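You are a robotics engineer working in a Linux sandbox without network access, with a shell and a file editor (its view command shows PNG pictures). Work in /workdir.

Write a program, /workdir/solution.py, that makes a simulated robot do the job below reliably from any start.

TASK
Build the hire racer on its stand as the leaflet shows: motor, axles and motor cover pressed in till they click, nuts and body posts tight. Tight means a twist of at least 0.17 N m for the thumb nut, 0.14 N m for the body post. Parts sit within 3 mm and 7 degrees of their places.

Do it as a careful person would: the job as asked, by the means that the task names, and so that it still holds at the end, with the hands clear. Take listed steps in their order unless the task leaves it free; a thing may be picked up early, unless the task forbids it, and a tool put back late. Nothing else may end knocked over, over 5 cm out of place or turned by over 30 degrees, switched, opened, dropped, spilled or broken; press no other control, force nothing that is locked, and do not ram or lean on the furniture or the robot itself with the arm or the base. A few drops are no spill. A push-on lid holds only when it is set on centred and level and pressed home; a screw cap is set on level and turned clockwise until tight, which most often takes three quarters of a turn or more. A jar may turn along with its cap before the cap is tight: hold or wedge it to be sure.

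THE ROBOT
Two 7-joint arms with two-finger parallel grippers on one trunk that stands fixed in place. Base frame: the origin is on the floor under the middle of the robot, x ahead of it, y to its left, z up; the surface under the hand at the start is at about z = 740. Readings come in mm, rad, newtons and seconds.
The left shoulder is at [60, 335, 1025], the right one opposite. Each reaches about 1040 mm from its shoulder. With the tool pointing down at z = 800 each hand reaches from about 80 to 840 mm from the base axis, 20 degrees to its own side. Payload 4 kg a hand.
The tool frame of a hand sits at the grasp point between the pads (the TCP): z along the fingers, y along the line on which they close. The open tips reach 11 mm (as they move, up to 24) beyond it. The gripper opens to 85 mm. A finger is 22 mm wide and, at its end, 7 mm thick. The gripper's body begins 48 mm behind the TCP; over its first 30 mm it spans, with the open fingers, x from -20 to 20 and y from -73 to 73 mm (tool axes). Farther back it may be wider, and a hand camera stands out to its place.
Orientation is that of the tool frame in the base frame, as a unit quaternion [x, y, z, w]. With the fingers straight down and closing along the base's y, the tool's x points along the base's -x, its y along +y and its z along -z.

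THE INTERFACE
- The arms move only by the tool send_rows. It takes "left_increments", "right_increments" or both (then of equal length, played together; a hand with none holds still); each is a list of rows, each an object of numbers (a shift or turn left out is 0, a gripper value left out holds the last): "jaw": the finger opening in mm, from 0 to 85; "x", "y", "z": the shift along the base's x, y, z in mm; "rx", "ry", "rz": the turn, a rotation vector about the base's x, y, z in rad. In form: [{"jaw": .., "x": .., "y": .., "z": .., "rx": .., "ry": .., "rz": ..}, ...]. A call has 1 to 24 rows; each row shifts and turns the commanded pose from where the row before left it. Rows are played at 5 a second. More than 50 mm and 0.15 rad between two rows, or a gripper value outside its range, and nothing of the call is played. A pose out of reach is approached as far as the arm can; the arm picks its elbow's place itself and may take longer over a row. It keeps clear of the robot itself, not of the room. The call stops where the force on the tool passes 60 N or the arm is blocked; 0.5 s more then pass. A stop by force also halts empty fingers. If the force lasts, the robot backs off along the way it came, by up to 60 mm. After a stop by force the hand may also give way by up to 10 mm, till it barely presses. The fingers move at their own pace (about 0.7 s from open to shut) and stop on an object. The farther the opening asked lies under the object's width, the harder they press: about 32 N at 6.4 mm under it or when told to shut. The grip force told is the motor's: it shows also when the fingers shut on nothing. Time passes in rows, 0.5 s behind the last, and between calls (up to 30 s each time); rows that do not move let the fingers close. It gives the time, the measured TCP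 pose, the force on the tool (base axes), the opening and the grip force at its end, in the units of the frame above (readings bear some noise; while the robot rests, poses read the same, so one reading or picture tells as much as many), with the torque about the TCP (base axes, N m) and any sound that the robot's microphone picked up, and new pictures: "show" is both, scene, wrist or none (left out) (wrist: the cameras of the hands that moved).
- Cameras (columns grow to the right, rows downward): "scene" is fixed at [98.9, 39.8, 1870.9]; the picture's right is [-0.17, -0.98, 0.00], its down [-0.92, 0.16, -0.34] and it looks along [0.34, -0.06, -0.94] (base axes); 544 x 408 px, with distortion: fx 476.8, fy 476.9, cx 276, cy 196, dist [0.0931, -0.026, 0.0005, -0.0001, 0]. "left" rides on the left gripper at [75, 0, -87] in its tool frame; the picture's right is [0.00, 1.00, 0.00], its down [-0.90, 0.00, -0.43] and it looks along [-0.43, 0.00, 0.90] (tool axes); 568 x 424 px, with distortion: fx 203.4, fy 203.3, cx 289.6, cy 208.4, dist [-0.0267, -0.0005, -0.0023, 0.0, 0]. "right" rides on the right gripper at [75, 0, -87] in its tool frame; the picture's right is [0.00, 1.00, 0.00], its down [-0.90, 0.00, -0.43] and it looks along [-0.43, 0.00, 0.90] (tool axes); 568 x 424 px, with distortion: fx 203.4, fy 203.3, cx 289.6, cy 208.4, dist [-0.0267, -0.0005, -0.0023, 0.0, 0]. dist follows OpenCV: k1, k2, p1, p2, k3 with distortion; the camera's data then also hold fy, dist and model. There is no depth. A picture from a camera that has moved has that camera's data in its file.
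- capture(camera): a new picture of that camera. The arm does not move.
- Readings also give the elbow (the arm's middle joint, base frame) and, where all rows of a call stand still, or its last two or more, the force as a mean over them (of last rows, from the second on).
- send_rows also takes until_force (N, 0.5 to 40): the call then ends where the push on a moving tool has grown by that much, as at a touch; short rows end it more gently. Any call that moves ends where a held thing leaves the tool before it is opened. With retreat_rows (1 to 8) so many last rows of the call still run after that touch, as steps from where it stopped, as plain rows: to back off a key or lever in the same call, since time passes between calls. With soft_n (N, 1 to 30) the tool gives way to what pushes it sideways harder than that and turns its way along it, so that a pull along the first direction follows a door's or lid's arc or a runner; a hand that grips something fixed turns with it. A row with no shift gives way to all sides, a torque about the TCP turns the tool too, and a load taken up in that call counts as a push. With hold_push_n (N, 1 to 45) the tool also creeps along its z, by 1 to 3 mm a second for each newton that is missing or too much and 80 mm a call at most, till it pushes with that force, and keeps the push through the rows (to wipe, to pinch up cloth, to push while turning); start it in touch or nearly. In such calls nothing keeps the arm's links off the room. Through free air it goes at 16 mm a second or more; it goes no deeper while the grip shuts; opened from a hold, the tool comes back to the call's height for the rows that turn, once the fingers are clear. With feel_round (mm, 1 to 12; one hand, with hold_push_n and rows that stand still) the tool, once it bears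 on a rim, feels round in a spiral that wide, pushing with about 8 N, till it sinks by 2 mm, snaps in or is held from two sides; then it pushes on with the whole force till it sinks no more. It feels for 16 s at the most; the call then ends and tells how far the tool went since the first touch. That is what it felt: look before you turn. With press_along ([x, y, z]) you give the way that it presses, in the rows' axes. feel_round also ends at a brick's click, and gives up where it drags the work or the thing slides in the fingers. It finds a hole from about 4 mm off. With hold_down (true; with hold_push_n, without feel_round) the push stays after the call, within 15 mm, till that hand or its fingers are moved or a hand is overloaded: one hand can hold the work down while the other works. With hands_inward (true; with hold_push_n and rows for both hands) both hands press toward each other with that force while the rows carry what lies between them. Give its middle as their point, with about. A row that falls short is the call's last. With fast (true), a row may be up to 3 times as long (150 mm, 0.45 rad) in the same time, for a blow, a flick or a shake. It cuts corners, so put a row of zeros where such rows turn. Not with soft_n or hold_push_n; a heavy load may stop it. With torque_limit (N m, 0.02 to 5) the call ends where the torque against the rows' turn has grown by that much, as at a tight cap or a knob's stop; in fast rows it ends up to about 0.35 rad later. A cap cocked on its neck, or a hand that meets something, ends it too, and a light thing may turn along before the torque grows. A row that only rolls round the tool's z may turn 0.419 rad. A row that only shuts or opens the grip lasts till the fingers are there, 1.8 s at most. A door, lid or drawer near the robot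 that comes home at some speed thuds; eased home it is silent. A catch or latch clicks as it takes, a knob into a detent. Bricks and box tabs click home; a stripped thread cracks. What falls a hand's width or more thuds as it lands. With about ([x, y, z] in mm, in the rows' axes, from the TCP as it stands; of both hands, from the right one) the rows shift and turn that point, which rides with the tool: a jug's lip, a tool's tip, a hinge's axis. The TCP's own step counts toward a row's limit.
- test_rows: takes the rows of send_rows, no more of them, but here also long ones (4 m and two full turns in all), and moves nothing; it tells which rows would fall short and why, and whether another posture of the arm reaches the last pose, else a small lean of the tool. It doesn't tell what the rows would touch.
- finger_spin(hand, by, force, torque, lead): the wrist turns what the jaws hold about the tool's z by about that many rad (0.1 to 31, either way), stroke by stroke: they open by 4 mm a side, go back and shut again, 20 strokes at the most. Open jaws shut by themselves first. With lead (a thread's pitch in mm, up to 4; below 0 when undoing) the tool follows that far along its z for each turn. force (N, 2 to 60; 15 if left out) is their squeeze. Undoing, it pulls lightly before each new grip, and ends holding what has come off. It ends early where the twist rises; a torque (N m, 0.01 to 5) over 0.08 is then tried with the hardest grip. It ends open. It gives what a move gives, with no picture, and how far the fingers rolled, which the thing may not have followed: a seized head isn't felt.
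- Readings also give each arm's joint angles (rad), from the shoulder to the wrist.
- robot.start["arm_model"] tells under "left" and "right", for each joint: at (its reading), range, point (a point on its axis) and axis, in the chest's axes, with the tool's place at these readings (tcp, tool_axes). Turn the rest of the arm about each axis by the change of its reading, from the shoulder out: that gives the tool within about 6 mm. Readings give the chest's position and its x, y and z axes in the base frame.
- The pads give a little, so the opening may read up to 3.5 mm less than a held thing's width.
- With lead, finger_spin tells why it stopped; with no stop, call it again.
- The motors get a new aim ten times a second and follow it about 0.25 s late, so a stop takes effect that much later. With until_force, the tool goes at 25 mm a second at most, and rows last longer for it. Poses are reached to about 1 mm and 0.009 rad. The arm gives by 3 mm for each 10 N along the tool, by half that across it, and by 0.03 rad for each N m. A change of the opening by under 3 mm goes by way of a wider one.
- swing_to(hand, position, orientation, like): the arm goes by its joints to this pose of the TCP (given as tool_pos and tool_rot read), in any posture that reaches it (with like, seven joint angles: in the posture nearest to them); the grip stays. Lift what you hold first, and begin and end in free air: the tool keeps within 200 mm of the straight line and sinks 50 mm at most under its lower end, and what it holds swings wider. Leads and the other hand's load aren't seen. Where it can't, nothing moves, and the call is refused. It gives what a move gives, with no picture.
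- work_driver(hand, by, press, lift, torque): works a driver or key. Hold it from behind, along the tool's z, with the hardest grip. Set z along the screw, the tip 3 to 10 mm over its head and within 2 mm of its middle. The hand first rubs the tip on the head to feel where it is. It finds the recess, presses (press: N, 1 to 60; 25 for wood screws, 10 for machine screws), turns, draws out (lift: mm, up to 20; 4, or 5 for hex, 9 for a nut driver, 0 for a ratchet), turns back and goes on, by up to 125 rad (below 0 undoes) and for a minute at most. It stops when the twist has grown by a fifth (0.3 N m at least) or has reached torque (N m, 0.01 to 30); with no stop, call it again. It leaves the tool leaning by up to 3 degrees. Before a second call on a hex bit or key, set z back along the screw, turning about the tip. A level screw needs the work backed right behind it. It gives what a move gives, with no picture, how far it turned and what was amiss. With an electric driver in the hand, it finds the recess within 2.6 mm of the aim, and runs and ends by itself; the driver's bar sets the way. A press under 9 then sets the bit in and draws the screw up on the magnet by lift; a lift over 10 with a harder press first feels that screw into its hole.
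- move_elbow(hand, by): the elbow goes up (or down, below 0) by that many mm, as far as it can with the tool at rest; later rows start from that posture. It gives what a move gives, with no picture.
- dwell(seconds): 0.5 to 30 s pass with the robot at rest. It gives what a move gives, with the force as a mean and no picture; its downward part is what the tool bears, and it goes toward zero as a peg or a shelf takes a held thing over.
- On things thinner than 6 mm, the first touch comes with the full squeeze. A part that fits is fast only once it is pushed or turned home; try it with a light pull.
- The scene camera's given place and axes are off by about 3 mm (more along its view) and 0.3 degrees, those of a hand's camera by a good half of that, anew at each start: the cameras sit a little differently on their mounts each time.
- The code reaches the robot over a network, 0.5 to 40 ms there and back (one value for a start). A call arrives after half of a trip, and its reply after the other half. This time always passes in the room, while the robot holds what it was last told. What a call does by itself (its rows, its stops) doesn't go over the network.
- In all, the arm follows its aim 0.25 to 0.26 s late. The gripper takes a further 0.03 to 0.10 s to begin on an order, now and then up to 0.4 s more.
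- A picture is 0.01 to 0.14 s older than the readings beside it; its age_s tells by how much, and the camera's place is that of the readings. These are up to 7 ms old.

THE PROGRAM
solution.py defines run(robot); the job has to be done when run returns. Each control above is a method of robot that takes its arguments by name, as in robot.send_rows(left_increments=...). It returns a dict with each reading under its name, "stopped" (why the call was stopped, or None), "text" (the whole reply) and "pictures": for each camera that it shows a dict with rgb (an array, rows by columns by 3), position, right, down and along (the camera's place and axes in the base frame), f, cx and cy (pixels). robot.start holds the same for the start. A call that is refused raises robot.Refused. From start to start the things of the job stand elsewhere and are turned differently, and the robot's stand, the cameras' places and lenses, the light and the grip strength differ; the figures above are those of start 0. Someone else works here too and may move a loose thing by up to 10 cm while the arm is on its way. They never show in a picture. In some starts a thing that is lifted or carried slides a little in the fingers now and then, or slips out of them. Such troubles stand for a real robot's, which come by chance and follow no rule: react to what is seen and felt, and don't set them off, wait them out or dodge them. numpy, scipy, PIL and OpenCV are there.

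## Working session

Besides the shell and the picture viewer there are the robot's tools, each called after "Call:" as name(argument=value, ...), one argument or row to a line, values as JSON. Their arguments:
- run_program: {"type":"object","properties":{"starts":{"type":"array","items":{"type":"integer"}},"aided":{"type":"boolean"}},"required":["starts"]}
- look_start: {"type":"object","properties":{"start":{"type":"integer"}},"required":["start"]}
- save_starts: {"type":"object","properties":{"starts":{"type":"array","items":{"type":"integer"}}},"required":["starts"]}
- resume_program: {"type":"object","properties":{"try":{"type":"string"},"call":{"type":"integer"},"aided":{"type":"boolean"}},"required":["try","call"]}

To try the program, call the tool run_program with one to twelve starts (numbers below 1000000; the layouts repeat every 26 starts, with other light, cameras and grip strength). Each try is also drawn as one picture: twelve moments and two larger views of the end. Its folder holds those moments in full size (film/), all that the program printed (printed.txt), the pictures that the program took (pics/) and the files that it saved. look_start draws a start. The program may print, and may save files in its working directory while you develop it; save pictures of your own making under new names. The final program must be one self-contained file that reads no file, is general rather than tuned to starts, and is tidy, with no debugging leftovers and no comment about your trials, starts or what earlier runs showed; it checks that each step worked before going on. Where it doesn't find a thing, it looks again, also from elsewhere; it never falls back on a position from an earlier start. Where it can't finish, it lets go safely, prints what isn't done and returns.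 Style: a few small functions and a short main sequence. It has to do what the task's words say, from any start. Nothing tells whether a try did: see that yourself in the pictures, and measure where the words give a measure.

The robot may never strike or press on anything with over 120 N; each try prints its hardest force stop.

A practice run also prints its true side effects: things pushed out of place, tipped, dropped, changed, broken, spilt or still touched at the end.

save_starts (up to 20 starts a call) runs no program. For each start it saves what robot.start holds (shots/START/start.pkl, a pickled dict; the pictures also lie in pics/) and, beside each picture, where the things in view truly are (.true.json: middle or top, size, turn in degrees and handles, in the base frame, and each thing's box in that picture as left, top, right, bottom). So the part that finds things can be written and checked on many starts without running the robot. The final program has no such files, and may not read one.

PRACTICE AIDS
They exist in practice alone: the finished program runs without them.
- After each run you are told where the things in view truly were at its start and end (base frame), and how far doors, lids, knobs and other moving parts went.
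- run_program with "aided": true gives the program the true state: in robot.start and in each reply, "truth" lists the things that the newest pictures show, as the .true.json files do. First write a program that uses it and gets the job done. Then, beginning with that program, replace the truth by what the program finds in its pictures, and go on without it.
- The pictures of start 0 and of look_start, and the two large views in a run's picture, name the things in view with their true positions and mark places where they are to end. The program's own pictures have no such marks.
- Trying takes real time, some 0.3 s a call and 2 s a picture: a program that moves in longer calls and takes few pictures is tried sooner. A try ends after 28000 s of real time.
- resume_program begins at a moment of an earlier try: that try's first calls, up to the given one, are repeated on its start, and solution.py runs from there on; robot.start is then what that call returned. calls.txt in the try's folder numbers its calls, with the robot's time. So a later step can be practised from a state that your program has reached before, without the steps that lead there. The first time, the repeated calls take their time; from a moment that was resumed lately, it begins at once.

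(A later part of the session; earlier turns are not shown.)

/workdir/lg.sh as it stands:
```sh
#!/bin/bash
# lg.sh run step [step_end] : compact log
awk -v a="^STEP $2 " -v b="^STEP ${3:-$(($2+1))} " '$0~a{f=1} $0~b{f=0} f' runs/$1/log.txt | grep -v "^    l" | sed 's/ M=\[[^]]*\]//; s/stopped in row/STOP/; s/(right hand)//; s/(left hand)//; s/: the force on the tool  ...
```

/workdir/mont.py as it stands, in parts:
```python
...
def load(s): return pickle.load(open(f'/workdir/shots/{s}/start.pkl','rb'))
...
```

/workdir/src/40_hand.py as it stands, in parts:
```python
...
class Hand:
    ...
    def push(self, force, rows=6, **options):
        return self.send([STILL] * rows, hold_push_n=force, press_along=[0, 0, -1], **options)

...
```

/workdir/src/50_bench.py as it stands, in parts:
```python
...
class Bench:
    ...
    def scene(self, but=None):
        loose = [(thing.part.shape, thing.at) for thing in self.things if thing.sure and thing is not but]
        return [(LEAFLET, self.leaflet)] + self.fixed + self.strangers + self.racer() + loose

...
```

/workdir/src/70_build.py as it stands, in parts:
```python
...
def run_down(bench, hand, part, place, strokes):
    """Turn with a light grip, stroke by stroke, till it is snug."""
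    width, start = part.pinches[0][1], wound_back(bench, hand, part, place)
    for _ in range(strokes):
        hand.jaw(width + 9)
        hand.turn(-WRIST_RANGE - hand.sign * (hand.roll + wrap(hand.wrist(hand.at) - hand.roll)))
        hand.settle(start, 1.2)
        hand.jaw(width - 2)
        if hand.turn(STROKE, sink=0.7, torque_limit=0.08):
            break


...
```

```bash
cd /workdir; for s in 117 118 120 121; do echo == $s; grep -E "^(TROUBLE|TORQUE|END|CRASH)|holds_fast|heard: (pop|thud)" runs/021_start$s/log.txt | sed 's/ M=\[[^]]*\]//' | cut -c1-170; done; ./lg.sh 021_start120 6 | head -60
```

```text
== 117
TORQUE thumb nut (-50, 59.5, 62) turned 0.19 stopped in row 11 (right hand): the torque grew by the amount asked; the commanded pose is now the measured one
TORQUE thumb nut (-50, -59.5, 62) turned 0.05 stopped in row 4 (right hand): the torque grew by the amount asked; the commanded pose is now the measured one
TORQUE body post (148, 30, 53) turned 0.20 stopped in row 12 (right hand): the torque grew by the amount asked; the commanded pose is now the measured one
TORQUE body post (148, -30, 53) turned 0.01 stopped in row 2 (right hand): the torque grew by the amount asked; the commanded pose is now the measured one
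END t=1344 call 772 cpu 62
== 118
TORQUE thumb nut (-50, 59.5, 62) turned 0.29 stopped in row 17 (right hand): the torque grew by the amount asked; the commanded pose is now the measured one
TORQUE thumb nut (-50, -59.5, 62) turned 0.09 stopped in row 6 (right hand): the torque grew by the amount asked; the commanded pose is now the measured one
TORQUE body post (148, 30, 53) turned 0.02 stopped in row 3 (right hand): the torque grew by the amount asked; the commanded pose is now the measured one
TORQUE body post (148, -30, 53) turned 0.01 stopped in row 2 (left hand): the torque grew by the amount asked; the commanded pose is now the measured one
END t=1492 call 879 cpu 93
== 120
TROUBLE t=379 call 241: the right hand can't reach that far
TROUBLE t=400 call 248: the right hand can't reach that far
TROUBLE t=420 call 255: the right hand can't reach that far
TROUBLE t=440 call 262: the right hand can't reach that far
TROUBLE t=461 call 269: the right hand can't reach that far
TROUBLE t=482 call 276: the right hand can't reach that far
TROUBLE t=502 call 283: the right hand can't reach that far
TROUBLE t=522 call 290: the right hand can't reach that far
TROUBLE t=522 call 290: the speed controller can't be fitted
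END t=533 call 294 cpu 49
== 121
TROUBLE t=191 call 92: there is no way to take the thumb nut
TROUBLE t=241 call 105: there is no way to take the thumb nut
TROUBLE t=291 call 118: there is no way to take the thumb nut
TORQUE thumb nut (-50, 59.5, 62) turned 0.08 stopped in row 5 (left hand): the torque grew by the amount asked; the commanded pose is now the measured one
TORQUE thumb nut (-50, -59.5, 62) turned 0.10 stopped in row 7 (left hand): the torque grew by the amount asked; the commanded pose is now the measured one
TORQUE body post (148, 30, 53) turned 0.01 stopped in row 2 (left hand): the torque grew by the amount asked; the commanded pose is now the measured one
TORQUE body post (148, -30, 53) turned 0.01 stopped in row 2 (left hand): the torque grew by the amount asked; the commanded pose is now the measured one
END t=1530 call 850 cpu 195
STEP 6 press_in speed controller t=358 call 236 cpu 48
237 t=361 r 11r [-222.7 428.3 -32.4 -0.6] [52.0] -> [193.2 289.5 838.0 149.1 0.3] F=[0.5 -0.5 -0.5] w=51.8 g=0.1 right hand out of reach approached as far as the arm can: row 11 (row 11: the
238 t=366 r 5r [0.0 0.0 202.0 0.0] -> [193.5 287.8 869.8 149.3 0.4] F=[0.2 0.1 -0.9] w=51.8 g=0.1 right hand out of reach approached as far as the arm can: row 1 (row 1: the arm would meet t
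239 t=367 r 4r [-0.3 0.0 170.2 0.0] -> [193.7 287.8 869.9 149.3 0.4] F=[0.3 -0.5 -1.1] w=51.8 g=0.1 right hand out of reach approached as far as the arm can: row 1 (row 1: the arm would meet
240 t=375 r swing_to [0 0 0 0] {position: [370.0 -480.0 1000.0]} -> [369.7 -480.2 999.9 154.9 0.2] F=[0.8 -0.3 -0.2] w=51.8 g=0.1 
241 t=379 r 19r [-200.6 804.2 -162.8 -0.15] [52.0] -> [180.9 272.0 848.6 146.9 0.3] F=[0.3 0.0 0.4] w=51.8 g=0.0 right hand out of reach approached as far as the arm can: row 18 (row 18: the
TROUBLE t=379 call 241: the right hand cant reach that far
RECOVER None
242 t=380 r 1r [0 0 0 0] [67.8] -> [180.9 271.9 848.5 146.9 0.3] F=[0.8 0.0 -0.2] w=68.3 g=0.1 
243 t=384 r 4r [0.2 0.1 49.9 -0.0] -> [181.6 270.3 885.7 147.0 0.3] F=[-0.8 -0.7 0.5] w=68.3 g=0.0 right hand out of reach approached as far as the arm can: row 4 (row 4: the arm would meet 
244 t=385 r 2r [-12.5 53.7 -48.6 -0.01] [52.0] -> [181.6 270.3 885.6 146.9 0.3] F=[-1.3 -0.4 -0.2] w=52.0 g=0.0 right hand out of reach approached as far as the arm can: row 1 (row 1: the ar
245 t=386 r 4r [0.0 0.0 154.4 -0.0] -> [181.6 270.3 885.6 146.9 0.3] F=[0.5 -0.3 0.1] w=52.0 g=0.1 right hand out of reach approached as far as the arm can: row 1 (row 1: the arm would meet 
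246 t=387 r 4r [0.0 0.0 154.4 0.0] -> [181.6 270.3 885.6 146.9 0.3] F=[0.3 -0.2 -0.2] w=52.0 g=0.0 right hand out of reach approached as far as the arm can: row 1 (row 1: the arm would meet 
247 t=395 r swing_to [0 0 0 0] {position: [370.0 -480.0 1000.0]} -> [370.3 -479.9 999.8 155.0 0.1] F=[-0.6 -0.5 0.4] w=52.0 g=0.1 
248 t=400 r 19r [-201.2 803.9 -162.7 -0.15] [52.0] -> [181.8 276.6 841.9 146.9 0.3] F=[-0.1 0.3 -0.4] w=52.0 g=0.1 right hand out of reach approached as far as the arm can: row 18 (row 18: t
TROUBLE t=400 call 248: the right hand cant reach that far
RECOVER None
249 t=400 r 1r [0 0 0 0] [68.0] -> [182.6 276.3 842.0 146.9 0.3] F=[-0.2 -0.3 0.0] w=68.0 g=0.1 
250 t=405 r 4r [1.0 -0.2 50.1 0.0] -> [182.1 276.1 876.6 146.9 0.3] F=[0.5 0.3 0.3] w=68.0 g=0.1 right hand out of reach approached as far as the arm can: row 3 (row 3: the arm would meet th
251 t=406 r 2r [-13.0 47.9 -39.5 -0.01] [52.0] -> [182.1 276.2 876.8 146.9 0.3] F=[-0.6 0.2 0.1] w=51.8 g=0.0 right hand out of reach approached as far as the arm can: row 1 (row 1: the arm 
252 t=406 r 4r [0.0 0.0 163.2 0.0] -> [182.1 276.1 876.6 146.9 0.3] F=[-0.1 0.6 -0.5] w=51.8 g=0.1 right hand out of reach approached as far as the arm can: row 1 (row 1: the arm would meet 
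253 t=407 r 4r [0.0 0.0 163.4 0.0] -> [182.1 276.2 876.7 146.9 0.3] F=[-0.6 0.8 0.4] w=51.8 g=0.1 right hand out of reach approached as far as the arm can: row 1 (row 1: the arm would meet t
254 t=416 r swing_to [0 0 0 0] {position: [370.0 -480.0 1000.0]} -> [370.3 -479.6 1000.3 154.9 0.2] F=[0.2 0.0 0.1] w=51.8 g=0.2 
255 t=420 r 19r [-201.2 803.6 -163.2 -0.15] [52.0] -> [180.6 274.2 844.5 146.8 0.1] F=[0.0 1.0 -0.1] w=51.8 g=0.0 right hand out of reach approached as far as the arm can: row 18 (row 18: th
TROUBLE t=420 call 255: the right hand cant reach that far
RECOVER None
256 t=421 r 1r [0 0 0 0] [67.8] -> [181.2 273.7 844.8 146.9 0.2] F=[0.2 -0.4 0.3] w=67.9 g=0.0 
257 t=424 r 4r [0.8 -0.6 50.3 0.0] -> [181.4 274.5 877.8 146.9 0.2] F=[0.0 0.7 0.6] w=67.9 g=0.0 right hand out of reach approached as far as the arm can: row 3 (row 3: the arm would meet th
258 t=426 r 2r [-12.3 49.5 -40.7 -0.01] [52.0] -> [181.4 274.5 877.8 146.9 0.2] F=[-0.2 -0.4 0.0] w=52.2 g=0.0 right hand out of reach approached as far as the arm can: row 1 (row 1: the arm
259 t=426 r 4r [0.0 0.0 162.2 0.0] -> [181.4 274.5 877.7 146.9 0.2] F=[0.0 0.5 -0.1] w=52.2 g=0.0 right hand out of reach approached as far as the arm can: row 1 (row 1: the arm would meet t
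260 t=427 r 4r [0.0 0.0 162.3 0.0] -> [181.4 274.5 877.7 146.9 0.2] F=[0.4 0.3 0.1] w=52.2 g=0.0 right hand out of reach approached as far as the arm can: row 1 (row 1: the arm would meet th
261 t=436 r swing_to [0 0 0 0] {position: [370.0 -480.0 1000.0]} -> [370.4 -479.6 1000.1 154.9 0.2] F=[1.1 -0.9 0.6] w=52.2 g=0.1 
262 t=440 r 19r [-201.3 803.6 -163.0 -0.15] [52.0] -> [182.5 272.7 846.4 147.2 0.3] F=[-0.7 0.0 -0.9] w=52.2 g=0.1 right hand out of reach approached as far as the arm can: row 18 (row 18: t
TROUBLE t=440 call 262: the right hand cant reach that far
RECOVER None
263 t=442 r 1r [0 0 0 0] [68.2] -> [182.2 272.2 846.2 146.6 0.3] F=[-0.3 -0.2 0.2] w=67.8 g=0.0 
264 t=446 r 4r [-0.2 -0.2 49.8 -0.01] -> [180.4 273.7 870.7 146.6 0.3] F=[-0.4 0.0 -1.1] w=67.8 g=0.0 right hand out of reach approached as far as the arm can: row 3 (row 3: the arm would me
265 t=447 r 2r [-11.3 50.3 -33.6 -0.01] [52.0] -> [180.4 273.6 870.7 146.6 0.3] F=[0.0 -1.0 -0.7] w=52.2 g=0.1 right hand out of reach approached as far as the arm can: row 1 (row 1: the arm
266 t=448 r 4r [0.0 0.0 169.3 0.0] -> [180.3 273.6 870.7 146.6 0.3] F=[0.1 -0.8 0.5] w=52.2 g=0.1 right hand out of reach approached as far as the arm can: row 1 (row 1: the arm would meet t
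267 t=448 r 4r [0.1 0.0 169.3 0.0] -> [180.4 273.6 870.7 146.6 0.3] F=[-0.4 0.2 0.0] w=52.2 g=0.1 right hand out of reach approached as far as the arm can: row 1 (row 1: the arm would meet t
268 t=457 r swing_to [0 0 0 0] {position: [370.0 -480.0 1000.0]} -> [369.7 -479.7 1000.0 154.8 0.0] F=[0.5 1.2 0.3] w=52.2 g=0.0 
269 t=461 r 19r [-200.6 803.7 -162.9 -0.15] [52.0] -> [181.1 271.7 847.8 147.4 0.2] F=[-0.3 0.8 0.3] w=52.2 g=0.1 right hand out of reach approached as far as the arm can: row 18 (row 18: th
TROUBLE t=461 call 269: the right hand cant reach that far
RECOVER None
270 t=462 r 1r [0 0 0 0] [68.2] -> [181.2 271.6 847.7 146.8 0.1] F=[0.8 0.1 -0.2] w=67.9 g=0.1 
271 t=466 r 4r [0.1 -0.2 49.9 -0.01] -> [181.1 272.0 884.0 146.8 0.1] F=[-0.3 0.1 0.3] w=67.9 g=0.1 right hand out of reach approached as far as the arm can: row 4 (row 4: the arm would meet
272 t=467 r 2r [-12.0 52.0 -46.9 -0.01] [52.0] -> [180.9 272.0 884.1 146.2 0.1] F=[-0.1 -0.3 0.5] w=52.1 g=0.1 right hand out of reach approached as far as the arm can: row 1 (row 1: the arm
273 t=468 r 4r [0.0 0.0 155.9 -0.0] -> [180.9 272.0 884.1 146.2 0.1] F=[-0.2 -0.1 -0.2] w=52.1 g=0.1 right hand out of reach approached as far as the arm can: row 1 (row 1: the arm would mee
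274 t=469 r 4r [0.0 0.0 155.9 0.0] -> [180.9 272.0 884.0 146.2 0.1] F=[-0.6 -0.1 0.0] w=52.1 g=0.1 right hand out of reach approached as far as the arm can: row 1 (row 1: the arm would meet 
275 t=477 r swing_to [0 0 0 0] {position: [370.0 -480.0 1000.0]} -> [369.7 -480.0 1000.0 154.9 0.1] F=[0.5 -0.2 1.0] w=52.1 g=0.0 
276 t=482 r 19r [-200.6 804.0 -162.9 -0.15] [52.0] -> [180.2 273.2 847.8 147.1 0.1] F=[-0.3 0.2 0.5] w=52.1 g=0.0 right hand out of reach approached as far as the arm can: row 18 (row 18: th
TROUBLE t=482 call 276: the right hand cant reach that far
RECOVER None
277 t=483 r 1r [0 0 0 0] [68.1] -> [180.4 273.0 847.8 147.1 0.1] F=[-0.1 0.1 -0.1] w=67.9 g=0.1 
278 t=487 r 4r [0.3 -0.2 50.0 0.0] -> [179.0 273.4 878.8 147.1 0.1] F=[-0.1 0.7 0.3] w=67.9 g=0.1 right hand out of reach approached as far as the arm can: row 3 (row 3: the arm would meet t
279 t=488 r 2r [-9.9 50.6 -41.7 -0.01] [52.0] -> [179.1 273.5 878.9 147.1 0.1] F=[0.6 1.4 -0.4] w=51.8 g=0.1 right hand out of reach approached as far as the arm can: row 1 (row 1: the arm w
280 t=488 r 4r [0.0 0.0 161.1 0.0] -> [179.1 273.4 878.8 147.1 0.1] F=[-0.2 -0.7 -1.3] w=51.8 g=0.0 right hand out of reach approached as far as the arm can: row 1 (row 1: the arm would meet
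281 t=489 r 4r [0.0 0.0 161.2 0.0] -> [179.1 273.4 878.8 147.1 0.1] F=[0.4 0.6 -0.5] w=51.8 g=0.1 right hand out of reach approached as far as the arm can: row 1 (row 1: the arm would meet t
282 t=498 r swing_to [0 0 0 0] {position: [370.0 -480.0 1000.0]} -> [370.0 -480.2 999.7 154.9 0.1] F=[0.0 -0.6 0.8] w=51.8 g=0.0 
283 t=502 r 19r [-200.9 804.2 -162.6 -0.15] [52.0] -> [183.3 273.2 846.9 147.0 0.4] F=[0.4 -0.5 0.3] w=51.8 g=0.1 right hand out of reach approached as far as the arm can: row 18 (row 18: th
```

View /workdir/runs/021_start118/film.png

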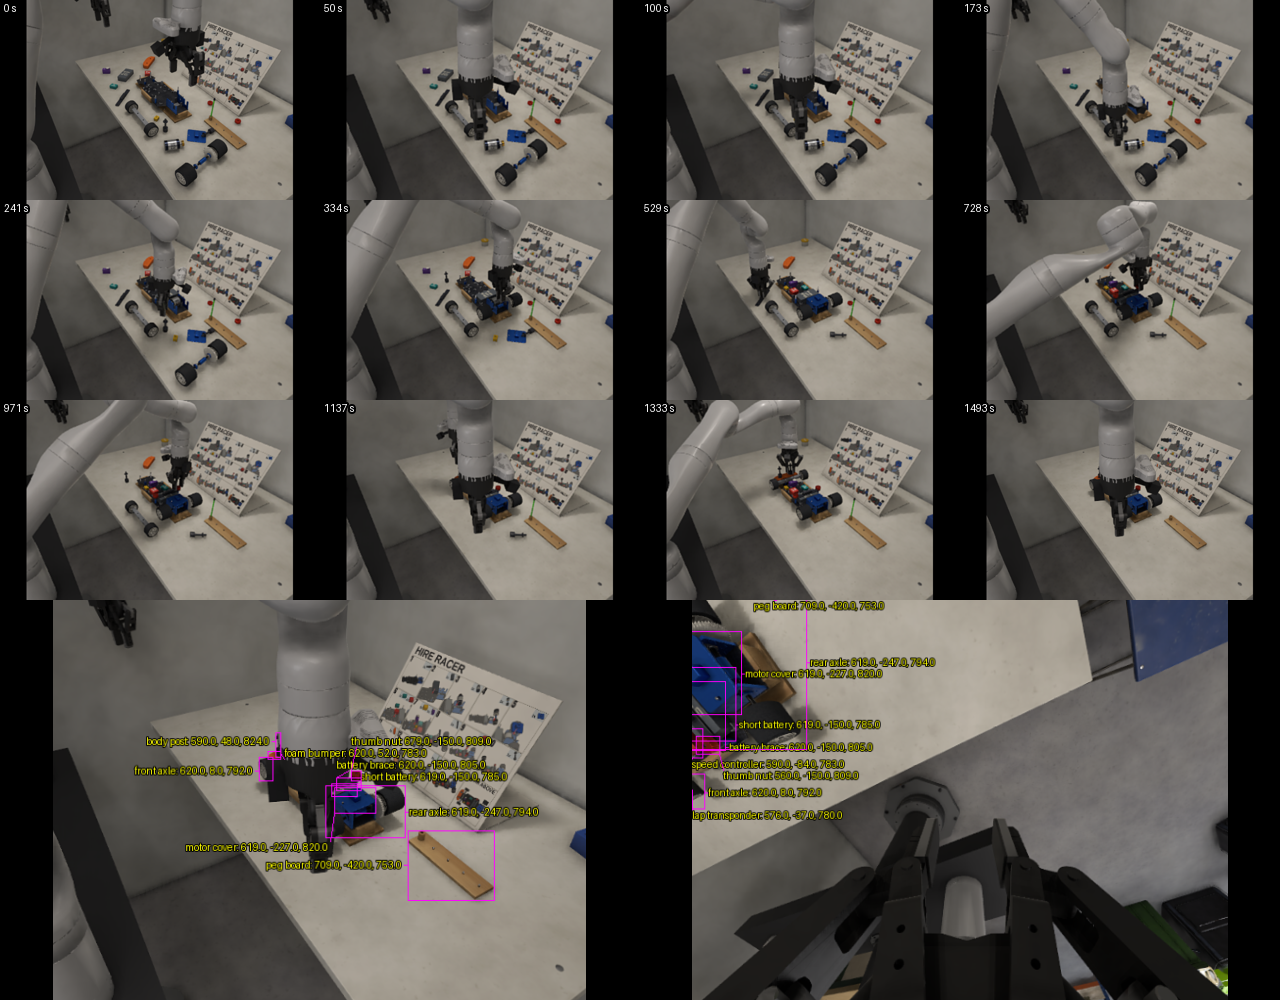

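```bash
cd /workdir && for s in 117 118; do echo == $s; grep -E "^STEP 1[0-9]|^STEP 2|finger_spin|torque_limit|^TORQUE" runs/021_start$s/log.txt | sed "s/'//g; s/torque_limit/tl/; s/hold_push_n/push/; s/; the commanded.*//; s/^ *\. //; s/(right hand)//; s/(left hand)//; s/ F=\[[^]]*\]//; s/{by: 4 force: 15 torque: 0.[0-9]* lead: 0.8}//; s/\[0 0 0 0\]//; s/: the torque grew by the amount asked//; s/  */ /g" | cut -c1-330; done
```

```text
== 117
STEP 2 press_in rear axle t=186 call 113 cpu 39
STEP 10 start_thread thumb nut t=466 call 354 cpu 53
381 t=517 r 13r [0 0 0.0 -3.6] {push: 4 tl: 0.1} -> [410.9 -50.8 833.0 58.9 0.3] M=[0.0 0.01 0.02] w=23.3 g=21.8 q7=-2.03 
385 t=528 r 14r [0 0 -0.7 -5.6] {tl: 0.08} -> [410.0 -49.6 831.0 58.3 0.1] M=[-0.02 0.05 0.01] w=23.6 g=2.3 q7=-1.90 
389 t=540 r 14r [0 0 -0.7 -5.6] {tl: 0.08} -> [409.9 -50.0 830.6 58.8 0.0] M=[0.0 0.06 -0.02] w=23.7 g=4.0 q7=-1.90 
393 t=552 r 14r [0 0 -0.7 -5.6] {tl: 0.08} -> [411.2 -49.5 832.8 58.4 0.1] M=[-0.06 0.04 0.0] w=23.0 g=2.5 q7=-1.91 
STEP 11 start_thread thumb nut t=556 call 398 cpu 54
423 t=595 r 13r [0 0 0.0 -3.6] {push: 4 tl: 0.1} -> [529.1 -51.2 833.9 50.2 0.4] M=[-0.03 0.04 0.03] w=23.1 g=21.3 q7=-2.14 
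428 t=609 r 14r [0 0 -0.7 -5.6] {tl: 0.08} -> [529.0 -50.5 830.6 50.3 0.3] M=[-0.01 0.01 0.01] w=23.0 g=3.5 q7=-2.10 
432 t=622 r 14r [0 0 -0.7 -5.6] {tl: 0.08} -> [529.1 -50.3 832.0 50.8 0.3] M=[-0.01 0.02 -0.01] w=23.7 g=3.5 q7=-2.12 
436 t=634 r 14r [0 0 -0.7 -5.6] {tl: 0.08} -> [529.4 -50.0 831.8 50.6 0.3] M=[-0.04 0.07 0.07] w=23.9 g=4.1 q7=-2.08 
STEP 12 tighten thumb nut t=638 call 441 cpu 55
449 t=658 r 14r [0 0 -0.7 -5.6] {tl: 0.08} -> [529.8 -49.7 832.2 50.6 0.3] M=[0.01 0.0 0.0] w=24.1 g=2.5 q7=-2.02 
455 t=671 r 14r [0 0 -0.7 -5.6] {tl: 0.08} -> [529.2 -49.5 832.0 50.8 0.1] M=[-0.01 0.0 -0.04] w=23.6 g=3.8 q7=-2.14 
459 t=683 r 14r [0 0 -0.7 -5.6] {tl: 0.08} -> [529.6 -49.9 831.7 50.5 0.1] M=[-0.03 0.0 0.01] w=23.1 g=3.6 q7=-2.11 
460 t=705 r finger_spin -> [529.4 -50.3 831.5 178.9 0.2] M=[-0.01 0.01 0.02] w=35.6 g=0.0 q7=-0.21 fingers rolled: 0.925 | strokes: 3 | stopped: the twist at the wrist rose to the torque asked for
STEP 13 tighten thumb nut t=715 call 465 cpu 55
473 t=732 r 14r [0 0 -0.7 -5.6] {tl: 0.08} -> [410.3 -50.1 832.2 58.8 0.3] M=[-0.02 0.0 0.06] w=23.4 g=3.8 q7=-1.85 
477 t=744 r 14r [0 0 -0.7 -5.6] {tl: 0.08} -> [410.3 -50.0 832.4 58.8 0.1] M=[-0.04 0.06 0.04] w=23.2 g=3.4 q7=-1.95 
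481 t=756 r 14r [0 0 -0.7 -5.6] {tl: 0.08} -> [410.6 -49.6 832.8 58.4 0.2] M=[0.01 0.02 -0.01] w=23.4 g=2.4 q7=-1.87 
484 t=786 r finger_spin -> [410.5 -50.7 830.3 58.0 0.8] M=[0.02 0.01 -0.02] w=35.5 g=0.1 q7=-1.97 fingers rolled: 2.775 | strokes: 3 | stopped: the twist at the wrist rose to the torque asked for
STEP 14 tighten thumb nut t=790 call 489 cpu 55
497 t=813 r 14r [0 0 -0.7 -5.6] {tl: 0.08} -> [530.0 -50.1 832.2 50.3 0.3] M=[0.02 0.06 -0.02] w=24.1 g=3.5 q7=-2.02 
503 t=829 r 14r [0 0 -0.7 -5.6] {tl: 0.08} -> [529.1 -53.2 831.3 78.1 0.1] M=[0.0 -0.04 -0.04] w=23.3 g=3.1 q7=-1.77 stopped in row 14 : the held thing left the tool
505 t=845 r finger_spin -> [530.2 -50.1 832.5 89.4 0.3] M=[-0.02 0.0 0.02] w=35.5 g=0.0 q7=-1.63 fingers rolled: 0.646 | strokes: 2 | stopped: the twist at the wrist rose to the torque asked for
STEP 15 press_in front axle t=849 call 510 cpu 55
STEP 16 press_in bumper t=881 call 534 cpu 57
STEP 17 start_thread body post t=917 call 564 cpu 57
594 t=966 r 13r [0 0 0.0 -3.6] {push: 4 tl: 0.1} -> [440.3 148.4 824.8 71.8 0.1] M=[-0.02 0.07 -0.01] w=20.0 g=22.0 q7=-2.39 
598 t=979 r 14r [0 0 -0.7 -5.6] {tl: 0.08} -> [440.0 147.8 822.1 71.0 0.1] M=[-0.02 -0.02 0.02] w=19.1 g=4.0 q7=-2.22 
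602 t=992 r 14r [0 0 -0.7 -5.6] {tl: 0.08} -> [439.3 147.8 821.6 71.4 0.3] M=[-0.03 -0.04 -0.05] w=19.7 g=4.5 q7=-2.27 
STEP 18 tighten body post t=1000 call 609 cpu 58
619 t=1023 r 14r [0 0 -0.7 -5.6] {tl: 0.08} -> [439.3 148.1 822.8 71.2 0.4] M=[0.01 0.03 0.01] w=19.5 g=5.2 q7=-2.20 
623 t=1037 r 14r [0 0 -0.7 -5.6] {tl: 0.08} -> [439.4 148.0 823.7 71.4 0.4] M=[-0.02 0.0 0.0] w=19.7 g=5.1 q7=-2.21 
627 t=1052 r 14r [0 0 -0.7 -5.6] {tl: 0.08} -> [439.3 148.1 823.6 71.4 0.4] M=[0.01 -0.02 0.02] w=19.8 g=4.4 q7=-2.29 
628 t=1073 r finger_spin -> [439.5 148.0 824.1 -140.5 0.1] M=[0.03 0.01 0.01] w=30.6 g=0.1 q7=-0.03 fingers rolled: 0.297 | strokes: 2 | stopped: the twist at the wrist rose to the torque asked for
STEP 19 start_thread body post t=1086 call 635 cpu 59
664 t=1129 r 13r [0 0 0.0 -3.6] {push: 4 tl: 0.1} -> [499.1 148.0 824.7 67.6 0.3] M=[-0.07 0.08 0.0] w=19.6 g=21.7 q7=-2.47 
670 t=1144 r 14r [0 0 -0.7 -5.6] {tl: 0.08} -> [499.0 147.8 823.2 67.2 0.1] M=[0.02 -0.01 -0.02] w=18.9 g=3.4 q7=-2.37 
674 t=1158 r 14r [0 0 -0.7 -5.6] {tl: 0.08} -> [499.2 148.0 822.9 67.2 0.1] M=[0.02 -0.02 0.01] w=19.5 g=4.4 q7=-2.34 
STEP 20 tighten body post t=1165 call 681 cpu 60
691 t=1189 r 14r [0 0 -0.7 -5.6] {tl: 0.08} -> [499.0 148.4 822.7 67.0 0.2] M=[-0.04 -0.07 -0.02] w=19.7 g=5.3 q7=-2.29 
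695 t=1202 r 14r [0 0 -0.7 -5.6] {tl: 0.08} -> [499.1 148.4 823.3 67.2 0.0] M=[-0.03 -0.03 -0.06] w=19.6 g=4.2 q7=-2.36 
699 t=1218 r 14r [0 0 -0.7 -5.6] {tl: 0.08} -> [498.7 148.4 824.0 67.4 0.2] M=[0.04 -0.01 -0.05] w=19.5 g=4.8 q7=-2.36 
702 t=1240 r finger_spin -> [499.4 148.7 823.4 -125.1 0.5] M=[0.01 0.01 0.01] w=30.5 g=0.1 q7=0.32 fingers rolled: 0.035 | strokes: 2 | stopped: the twist at the wrist rose to the torque asked for
STEP 21 press_in aerial t=1253 call 709 cpu 61
744 t=1303 r 24r [0 0 0.0 -0.46] {tl: 0.18} -> [411.0 -51.4 831.0 -151.8 0.2] M=[0.01 -0.03 -0.02] w=23.1 g=21.6 q7=0.25 stopped in row 11 
TORQUE thumb nut (-50, 59.5, 62) turned 0.19 stopped in row 11 
750 t=1312 r 24r [0 0 0.0 -0.46] {tl: 0.18} -> [530.1 -49.4 831.3 -151.8 0.5] M=[0.01 -0.02 -0.06] w=23.3 g=22.0 q7=0.30 stopped in row 4 
TORQUE thumb nut (-50, -59.5, 62) turned 0.05 stopped in row 4 
759 t=1326 r 24r [0 0 0.0 -0.46] {tl: 0.15} -> [438.9 147.6 823.3 -139.9 0.3] M=[0.0 -0.01 -0.03] w=19.5 g=21.4 q7=0.08 stopped in row 12 
TORQUE body post (148, 30, 53) turned 0.20 stopped in row 12 
768 t=1337 r 24r [0 0 0.0 -0.46] {tl: 0.15} -> [499.9 148.5 822.6 -132.6 0.1] M=[0.04 0.0 -0.05] w=19.6 g=22.2 q7=0.22 stopped in row 2 
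TORQUE body post (148, -30, 53) turned 0.01 stopped in row 2 
== 118
STEP 2 press_in rear axle t=201 call 107 cpu 46
STEP 10 start_thread thumb nut t=549 call 380 cpu 64
426 t=614 r 13r [0 0 0.0 -3.6] {push: 4 tl: 0.1} -> [560.2 -150.9 833.9 39.9 0.4] M=[0.01 0.0 0.02] w=23.4 g=21.3 q7=-2.23 
430 t=627 r 14r [0 0 -0.7 -5.6] {tl: 0.08} -> [559.5 -151.2 833.5 39.3 0.4] M=[0.0 0.04 -0.05] w=23.4 g=3.6 q7=-2.04 
434 t=639 r 14r [0 0 -0.7 -5.6] {tl: 0.08} -> [559.6 -151.1 833.1 39.3 0.3] M=[-0.06 0.05 0.0] w=24.0 g=3.5 q7=-2.02 
438 t=650 r 14r [0 0 -0.7 -5.6] {tl: 0.08} -> [559.3 -150.8 833.1 39.4 0.5] M=[-0.02 0.05 0.0] w=23.7 g=3.7 q7=-2.08 
STEP 11 start_thread thumb nut t=655 call 443 cpu 67
493 t=722 r 13r [0 0 0.0 -3.6] {push: 4 tl: 0.1} -> [679.7 -150.6 833.2 36.1 0.2] M=[0.01 0.11 0.02] w=22.9 g=21.4 q7=-2.40 
498 t=736 r 14r [0 0 -0.7 -5.6] {tl: 0.08} -> [679.2 -149.9 830.7 35.6 0.1] M=[-0.02 0.08 0.07] w=23.9 g=3.6 q7=-2.37 
502 t=748 r 14r [0 0 -0.7 -5.6] {tl: 0.08} -> [679.5 -149.3 832.2 35.7 0.5] M=[0.01 0.02 0.03] w=23.4 g=3.5 q7=-2.38 
507 t=762 r 14r [0 0 -0.7 -5.6] {tl: 0.08} -> [679.4 -149.9 831.3 35.5 0.1] M=[0.02 0.03 0.02] w=23.7 g=2.8 q7=-2.37 
STEP 12 tighten thumb nut t=766 call 512 cpu 72
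519 t=787 r 14r [0 0 -0.7 -5.6] {tl: 0.08} -> [679.3 -149.6 831.4 36.5 0.2] M=[-0.01 -0.02 0.01] w=23.0 g=3.1 q7=-2.30 
523 t=800 r 14r [0 0 -0.7 -5.6] {tl: 0.08} -> [679.0 -150.3 831.9 36.0 0.0] M=[0.02 0.02 -0.02] w=23.6 g=2.8 q7=-2.32 
528 t=814 r 14r [0 0 -0.7 -5.6] {tl: 0.08} -> [679.5 -150.3 832.6 35.9 0.1] M=[0.02 0.02 0.03] w=23.7 g=2.7 q7=-2.33 
531 t=837 r finger_spin -> [679.9 -149.5 831.8 -135.7 0.4] M=[0.02 0.05 -0.01] w=36.6 g=0.0 q7=0.69 fingers rolled: 0.209 | strokes: 2 | stopped: the twist at the wrist rose to the torque asked for
STEP 13 tighten thumb nut t=849 call 536 cpu 72
542 t=864 r 14r [0 0 -0.7 -5.6] {tl: 0.08} -> [560.1 -150.5 832.2 39.7 0.1] M=[0.03 -0.01 -0.04] w=23.7 g=3.7 q7=-2.05 
546 t=876 r 14r [0 0 -0.7 -5.6] {tl: 0.08} -> [559.9 -150.7 832.7 39.7 0.3] M=[-0.02 -0.03 0.01] w=24.0 g=3.4 q7=-2.10 
550 t=888 r 14r [0 0 -0.7 -5.6] {tl: 0.08} -> [559.8 -150.3 832.6 39.4 0.2] M=[0.0 0.06 -0.03] w=23.8 g=4.3 q7=-2.12 
553 t=916 r finger_spin -> [560.1 -150.1 832.0 126.0 0.5] M=[0.02 0.0 0.0] w=36.8 g=0.0 q7=-0.89 fingers rolled: 1.641 | strokes: 3 | stopped: the twist at the wrist rose to the torque asked for
STEP 14 tighten thumb nut t=924 call 558 cpu 72
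566 t=946 r 14r [0 0 -0.7 -5.6] {tl: 0.08} -> [679.3 -150.6 831.8 36.1 0.4] M=[-0.04 0.01 0.01] w=23.7 g=3.6 q7=-2.36 
570 t=955 r 14r [0 0 -0.7 -5.6] {tl: 0.08} -> [679.1 -150.6 831.1 -58.8 0.1] M=[0.06 0.0 0.02] w=23.6 g=5.5 q7=1.71 stopped in row 4 
571 t=971 r finger_spin -> [679.1 -149.6 830.7 -78.6 0.3] M=[-0.01 0.0 -0.01] w=35.8 g=0.1 q7=1.40 fingers rolled: 1.065 | strokes: 2 | stopped: the twist at the wrist rose to the torque asked for
STEP 15 press_in front axle t=977 call 576 cpu 72
STEP 16 press_in bumper t=1010 call 600 cpu 73
STEP 17 start_thread body post t=1047 call 627 cpu 74
656 t=1095 l 13r [0 0 0.0 -3.6] {push: 4 tl: 0.1} -> [591.0 48.1 824.8 -8.8 0.2] M=[0.02 0.04 0.0] w=19.6 g=21.1 q7=2.58 
661 t=1108 l 14r [0 0 -0.7 -5.6] {tl: 0.08} -> [589.8 48.7 822.4 -9.4 0.4] M=[0.0 0.05 -0.06] w=19.8 g=5.8 q7=2.24 
665 t=1121 l 14r [0 0 -0.7 -5.6] {tl: 0.08} -> [590.2 48.5 822.6 -8.9 0.4] M=[0.01 0.05 0.0] w=20.0 g=6.0 q7=2.30 
STEP 18 tighten body post t=1126 call 672 cpu 75
682 t=1150 l 14r [0 0 -0.7 -5.6] {tl: 0.08} -> [590.8 48.4 822.4 -9.2 0.4] M=[0.0 -0.08 0.01] w=19.5 g=5.6 q7=2.18 
686 t=1161 l 14r [0 0 -0.7 -5.6] {tl: 0.08} -> [590.0 49.3 823.0 105.1 0.1] M=[0.01 0.02 -0.03] w=19.0 g=4.8 q7=0.67 stopped in row 10 
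687 t=1172 l finger_spin -> [590.1 48.9 823.1 91.0 0.1] M=[0.0 0.01 0.01] w=29.5 g=0.0 q7=0.88 fingers rolled: 0.192 | strokes: 2 | stopped: the twist at the wrist rose to the torque asked for
STEP 19 start_thread body post t=1179 call 694 cpu 76
772 t=1306 r 13r [0 0 0.0 -3.6] {push: 4 tl: 0.1} -> [649.7 47.9 824.1 53.5 0.5] M=[-0.05 0.03 0.04] w=19.9 g=21.1 q7=-2.67 
777 t=1320 r 14r [0 0 -0.7 -5.6] {tl: 0.08} -> [650.4 48.5 821.9 52.2 0.1] M=[-0.04 0.01 -0.07] w=19.5 g=5.1 q7=-2.57 
781 t=1333 r 14r [0 0 -0.7 -5.6] {tl: 0.08} -> [650.5 48.5 822.0 52.3 0.3] M=[-0.03 0.0 -0.02] w=19.4 g=3.6 q7=-2.53 
STEP 20 tighten body post t=1339 call 788 cpu 91
798 t=1362 l 14r [0 0 -0.7 -5.6] {tl: 0.08} -> [650.0 48.5 822.7 -6.2 0.1] M=[0.02 0.01 -0.01] w=19.7 g=5.0 q7=2.40 
802 t=1374 l 14r [0 0 -0.7 -5.6] {tl: 0.08} -> [649.9 48.6 823.5 101.4 0.1] M=[0.0 -0.01 -0.02] w=19.4 g=4.1 q7=0.77 stopped in row 10 
803 t=1384 l finger_spin -> [650.0 48.8 823.6 90.8 0.1] M=[-0.01 0.0 0.01] w=29.4 g=0.1 q7=0.94 fingers rolled: 0.035 | strokes: 2 | stopped: the twist at the wrist rose to the torque asked for
STEP 21 press_in aerial t=1392 call 810 cpu 91
850 t=1448 r 24r [0 0 0.0 -0.46] {tl: 0.18} -> [560.7 -149.4 830.3 -176.4 0.5] M=[-0.03 0.02 -0.05] w=23.3 g=21.0 q7=-0.22 stopped in row 17 
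TORQUE thumb nut (-50, 59.5, 62) turned 0.29 stopped in row 17 
856 t=1456 r 24r [0 0 0.0 -0.46] {tl: 0.18} -> [680.3 -149.7 831.4 -169.1 0.2] M=[-0.05 0.0 0.01] w=23.1 g=20.7 q7=-0.06 stopped in row 6 
TORQUE thumb nut (-50, -59.5, 62) turned 0.09 stopped in row 6 
865 t=1469 r 24r [0 0 0.0 -0.46] {tl: 0.15} -> [590.2 48.6 822.7 -145.0 0.1] M=[0.01 -0.01 -0.12] w=20.0 g=20.3 q7=-0.01 stopped in row 3 
TORQUE body post (148, 30, 53) turned 0.02 stopped in row 3 
875 t=1486 l 24r [0 0 0.0 -0.46] {tl: 0.15} -> [650.3 48.1 823.5 153.8 0.2] M=[0.01 -0.02 -0.12] w=19.3 g=20.8 q7=-0.07 stopped in row 2 
TORQUE body post (148, -30, 53) turned 0.01 stopped in row 2 
```

```bash
cd /workdir && grep -E "^    \. (237|238|241) " runs/021_start120/log.txt | cut -c100-520; python3 - <<'EOF'
import json,glob,numpy as np
for s in range(26):
    f=glob.glob(f'shots/{s}/pics/*scene.true.json') or glob.glob(f'shots/{s}/*scene.true.json')
    T=json.load(open(f[0])); T=T.get('things',T) if isinstance(T,dict) else T
    for t in T:
        c=t.get('centre') or t.get('top')
        if c is None: continue
        x,y=c[:2]
        sg=1 if y>0 else -1
        near=np.hypot(x-60,y-335*sg); cross=np.degrees(np.arctan2(abs(y+335*sg),x-60))
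        if near<290 : print(s,t['name'],c,'own dist %.0f'%near,'cross bearing %.0f dist %.0f'%(cross,np.hypot(x-60,y+335*sg)))
EOF
```

```text
5 -0.5] M=[0.02 0.01 0.0] w=51.8 g=0.1 q7=-1.55 right hand out of reach approached as far as the arm can: row 11 (row 11: the arm would meet the other arm; short by 43.0 mm and 0.052 rad)
5 0.04 0.0] w=51.8 g=0.1 q7=-2.41 right hand out of reach approached as far as the arm can: row 1 (row 1: the arm would meet the other arm; short by 10.0 mm and 0.0 rad)
.0 0.4] M=[0.02 -0.03 0.02] w=51.8 g=0.0 q7=-2.00 right hand out of reach approached as far as the arm can: row 18 (row 18: the arm would meet the other arm; short by 12.0 mm and 0.0 rad)
2 radio receiver [326.0, 371.0, 748.0] own dist 268 cross bearing 69 dist 754
2 lap transponder [334.0, 297.0, 747.0] own dist 277 cross bearing 67 dist 689
2 electric motor [305.0, -188.0, 758.0] own dist 286 cross bearing 65 dist 578
2 body post [332.0, -269.0, 771.0] own dist 280 cross bearing 66 dist 662
10 electric motor [334.0, -329.0, 758.0] own dist 274 cross bearing 68 dist 718
10 front axle [262.0, -195.0, 766.0] own dist 246 cross bearing 69 dist 567
13 electric motor [307.0, -284.0, 758.0] own dist 252 cross bearing 68 dist 666
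16 steering servo [318.0, 206.0, 756.0] own dist 288 cross bearing 65 dist 599
16 speed controller [230.0, 307.0, 750.0] own dist 172 cross bearing 75 dist 664
16 front axle [270.0, -218.0, 766.0] own dist 240 cross bearing 69 dist 592
16 body post [267.0, -357.0, 771.0] own dist 208 cross bearing 73 dist 722
22 steering servo [285.0, 384.0, 756.0] own dist 230 cross bearing 73 dist 753
22 battery brace [315.0, 207.0, 747.0] own dist 285 cross bearing 65 dist 599
25 thumb nut [332.0, -427.0, 747.0] own dist 287 cross bearing 70 dist 809
```

```bash
cd /workdir && grep -vE "^    (\.|l)|fit \(" runs/021_start121/log.txt | sed -n '1,60p' | cut -c1-200
```

```text
  calibrate (0.9s): right mount [2.2 -1.4 -2.4 -0.3 -0.0 -0.0] car [470.0 100.0 740.0 0.0 0.0 90.0]
  calibrate (0.8s): left mount [-1.0 0.8 3.3 0.1 0.0 0.1] car [469.8 100.3 740.0 0.0 0.0 89.7]
  take_stock (22.7s): car [469.8 100.3 740.0 0.0 0.0 89.7] leaflet [699.1 113.2 740.0 0.0 0.0 7.0] rack [598.0 -145.8 740.0 -0.0 -0.0 -104.8] strangers [[821.0, -369.0]]
    rear axle [398.6 -262.1 767.7 0.0 0.0 86.8]
    front axle [331.9 28.3 765.6 0.0 0.0 -0.9]
    battery [381.1 576.4 740.0 0.0 0.0 107.3]
    bumper [695.8 421.8 740.0 -0.0 -0.0 -157.5]
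    motor cover [394.0 -356.4 740.0 0.0 0.0 164.6]
    motor [290.2 -145.3 757.9 0.0 0.0 91.3]
    battery brace [328.9 461.0 740.0 0.0 0.0 88.1]
    speed controller [551.2 325.5 740.0 0.0 0.0 56.3]
    servo [625.1 305.3 740.0 0.0 0.0 52.3]
    receiver [450.6 413.3 740.0 0.0 0.0 108.2]
    transponder [568.3 227.8 740.0 0.0 0.0 1.3]
    thumb nut [714.4 -287.8 740.0 0.0 0.0 0.0]
    thumb nut [431.7 -47.7 748.9 6.5 -4.0 0.2]
    body post [497.0 -141.5 740.0 0.0 0.0 0.0]
    body post [449.1 -133.4 740.0 0.0 0.0 0.0]
    aerial [618.9 -67.9 748.0 0.0 1.9 -104.8]
STEP 0 press_in battery t=94 call 55 cpu 41
  confirm (0.2s): True battery [379.9 577.4 740.0 0.0 0.0 107.1] err=[-0.1 0.4 0.1] yaw -0.9 truetilt 0
  GRASP left tool [379.9 577.4 771.6 -162.9 0.0] wrist 0.4 w 47 open 63 end [469.5 50.3 773.0 0.0 0.0 89.7]
  pick_up (0.1s): width 47.0 marks 198
  follow_slide (0.0s): moved [0.0 0.0 0.0 0.0 0.0 0.0] err=[1.0 0.2 -0.7] yaw -0.3 truetilt 0
  follow_car (0.1s): [470.0 100.1 740.0 0.0 0.0 89.8]
  off_seat (0.0s): [-0.4  0.  -0.1]
  off_seat (0.0s): [-0.4  0.  -0.1]
  is_seated (0.1s): True seat err=[-0.1 1.1 0.1] yaw -0.2 truetilt 0
STEP 1 press_in motor t=148 call 82 cpu 42
  seek (0.7s): thumb nut [430.2 -48.3 747.8 3.7 3.8 0.3] err=[-0.4 0.2 -1.2] yaw 0.0 truetilt 0
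TROUBLE t=191 call 92: there is no way to take the thumb nut
  RECOVER None
  seek (0.7s): thumb nut [429.9 -47.9 748.0 5.8 4.1 0.4] err=[-0.5 0.4 -1.1] yaw 0.0 truetilt 0
TROUBLE t=241 call 105: there is no way to take the thumb nut
  RECOVER None
  seek (0.6s): thumb nut [429.2 -48.9 748.1 1.9 8.0 -0.1] err=[-0.9 -0.1 -1.0] yaw 0.0 truetilt 0
TROUBLE t=291 call 118: there is no way to take the thumb nut
  RECOVER None
  plan_aside (4.3s): left tool [422.7 -49.7 774.9 179.3 24.1] wrist -0.8 w 24 open 31.0 end [400.0 -175.0 740.0 0.0 0.0 -0.2]
  confirm (0.2s): True thumb nut [430.0 -49.0 748.7 0.2 4.0 -0.2] err=[-0.5 -0.0 -0.3] yaw 0.0 truetilt 0
  plan_aside (5.1s): left tool [421.7 -49.1 775.0 179.8 28.0] wrist -0.8 w 24 open 31.0 end [400.0 -175.0 740.0 0.0 0.0 -0.2]
  GRASP left tool [421.7 -49.1 775.0 179.8 28.0] wrist -0.8 w 24 open 31.0 end [400.0 -175.0 740.0 0.0 0.0 -0.2]
  pick_up (0.3s): width 24.1 marks 33
  follow_slide (0.0s): moved [0.0 0.0 0.0 0.0 0.0 0.0] err=[-0.0 -0.3 -0.2] yaw 0.0 truetilt 4
  confirm (0.3s): True motor [290.1 -146.2 757.9 0.0 0.0 90.6] err=[0.4 -0.1 -0.1] yaw -0.4 truetilt 11
  GRASP left tool [290.1 -146.2 773.0 -179.4 0.0] wrist -1.1 w 35.5 open 51.5 end [468.8 -9.9 792.0 0.0 0.0 89.8]
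  pick_up (0.1s): width 35.1 marks 223
  follow_slide (0.0s): moved [0.0 0.0 0.0 0.0 0.0 0.0] err=[0.4 0.4 -0.0] yaw -0.2 truetilt 11
  follow_car (0.1s): [470.8 100.0 740.0 0.0 0.0 90.3]
  off_seat (0.0s): [-0.2 -0.9  0. ]
STEP 2 press_in rear axle t=364 call 173 cpu 180
  confirm (1.3s): True rear axle [398.3 -262.1 767.7 0.0 0.0 86.5] err=[0.3 -0.1 -0.3] yaw -0.5 truetilt 7
  GRASP left tool [398.3 -262.1 785.2 176.5 0.0] wrist -1.0 w 12 open 28 end [471.2 -47.0 794.0 0.0 0.0 90.3]
  pick_up (0.1s): width 13.0 marks 393
  follow_slide (0.0s): moved [0.0 0.0 0.0 0.0 0.0 0.0] err=[0.3 0.4 0.1] yaw 0.3 truetilt 7
  follow_car (0.1s): [470.8 100.4 740.0 0.0 0.0 90.5]
  off_seat (0.0s): [-0.8 -1.1 20.5]
  off_seat (0.0s): [-0.8 -1.1 20.5]
  off_seat (0.0s): [-0.8 -1.1 20.5]
  follow_slide (0.0s): moved [0.0 0.0 0.0 0.0 0.0 0.0] err=[0.6 -0.2 -0.0] yaw -0.2 truetilt 7
```

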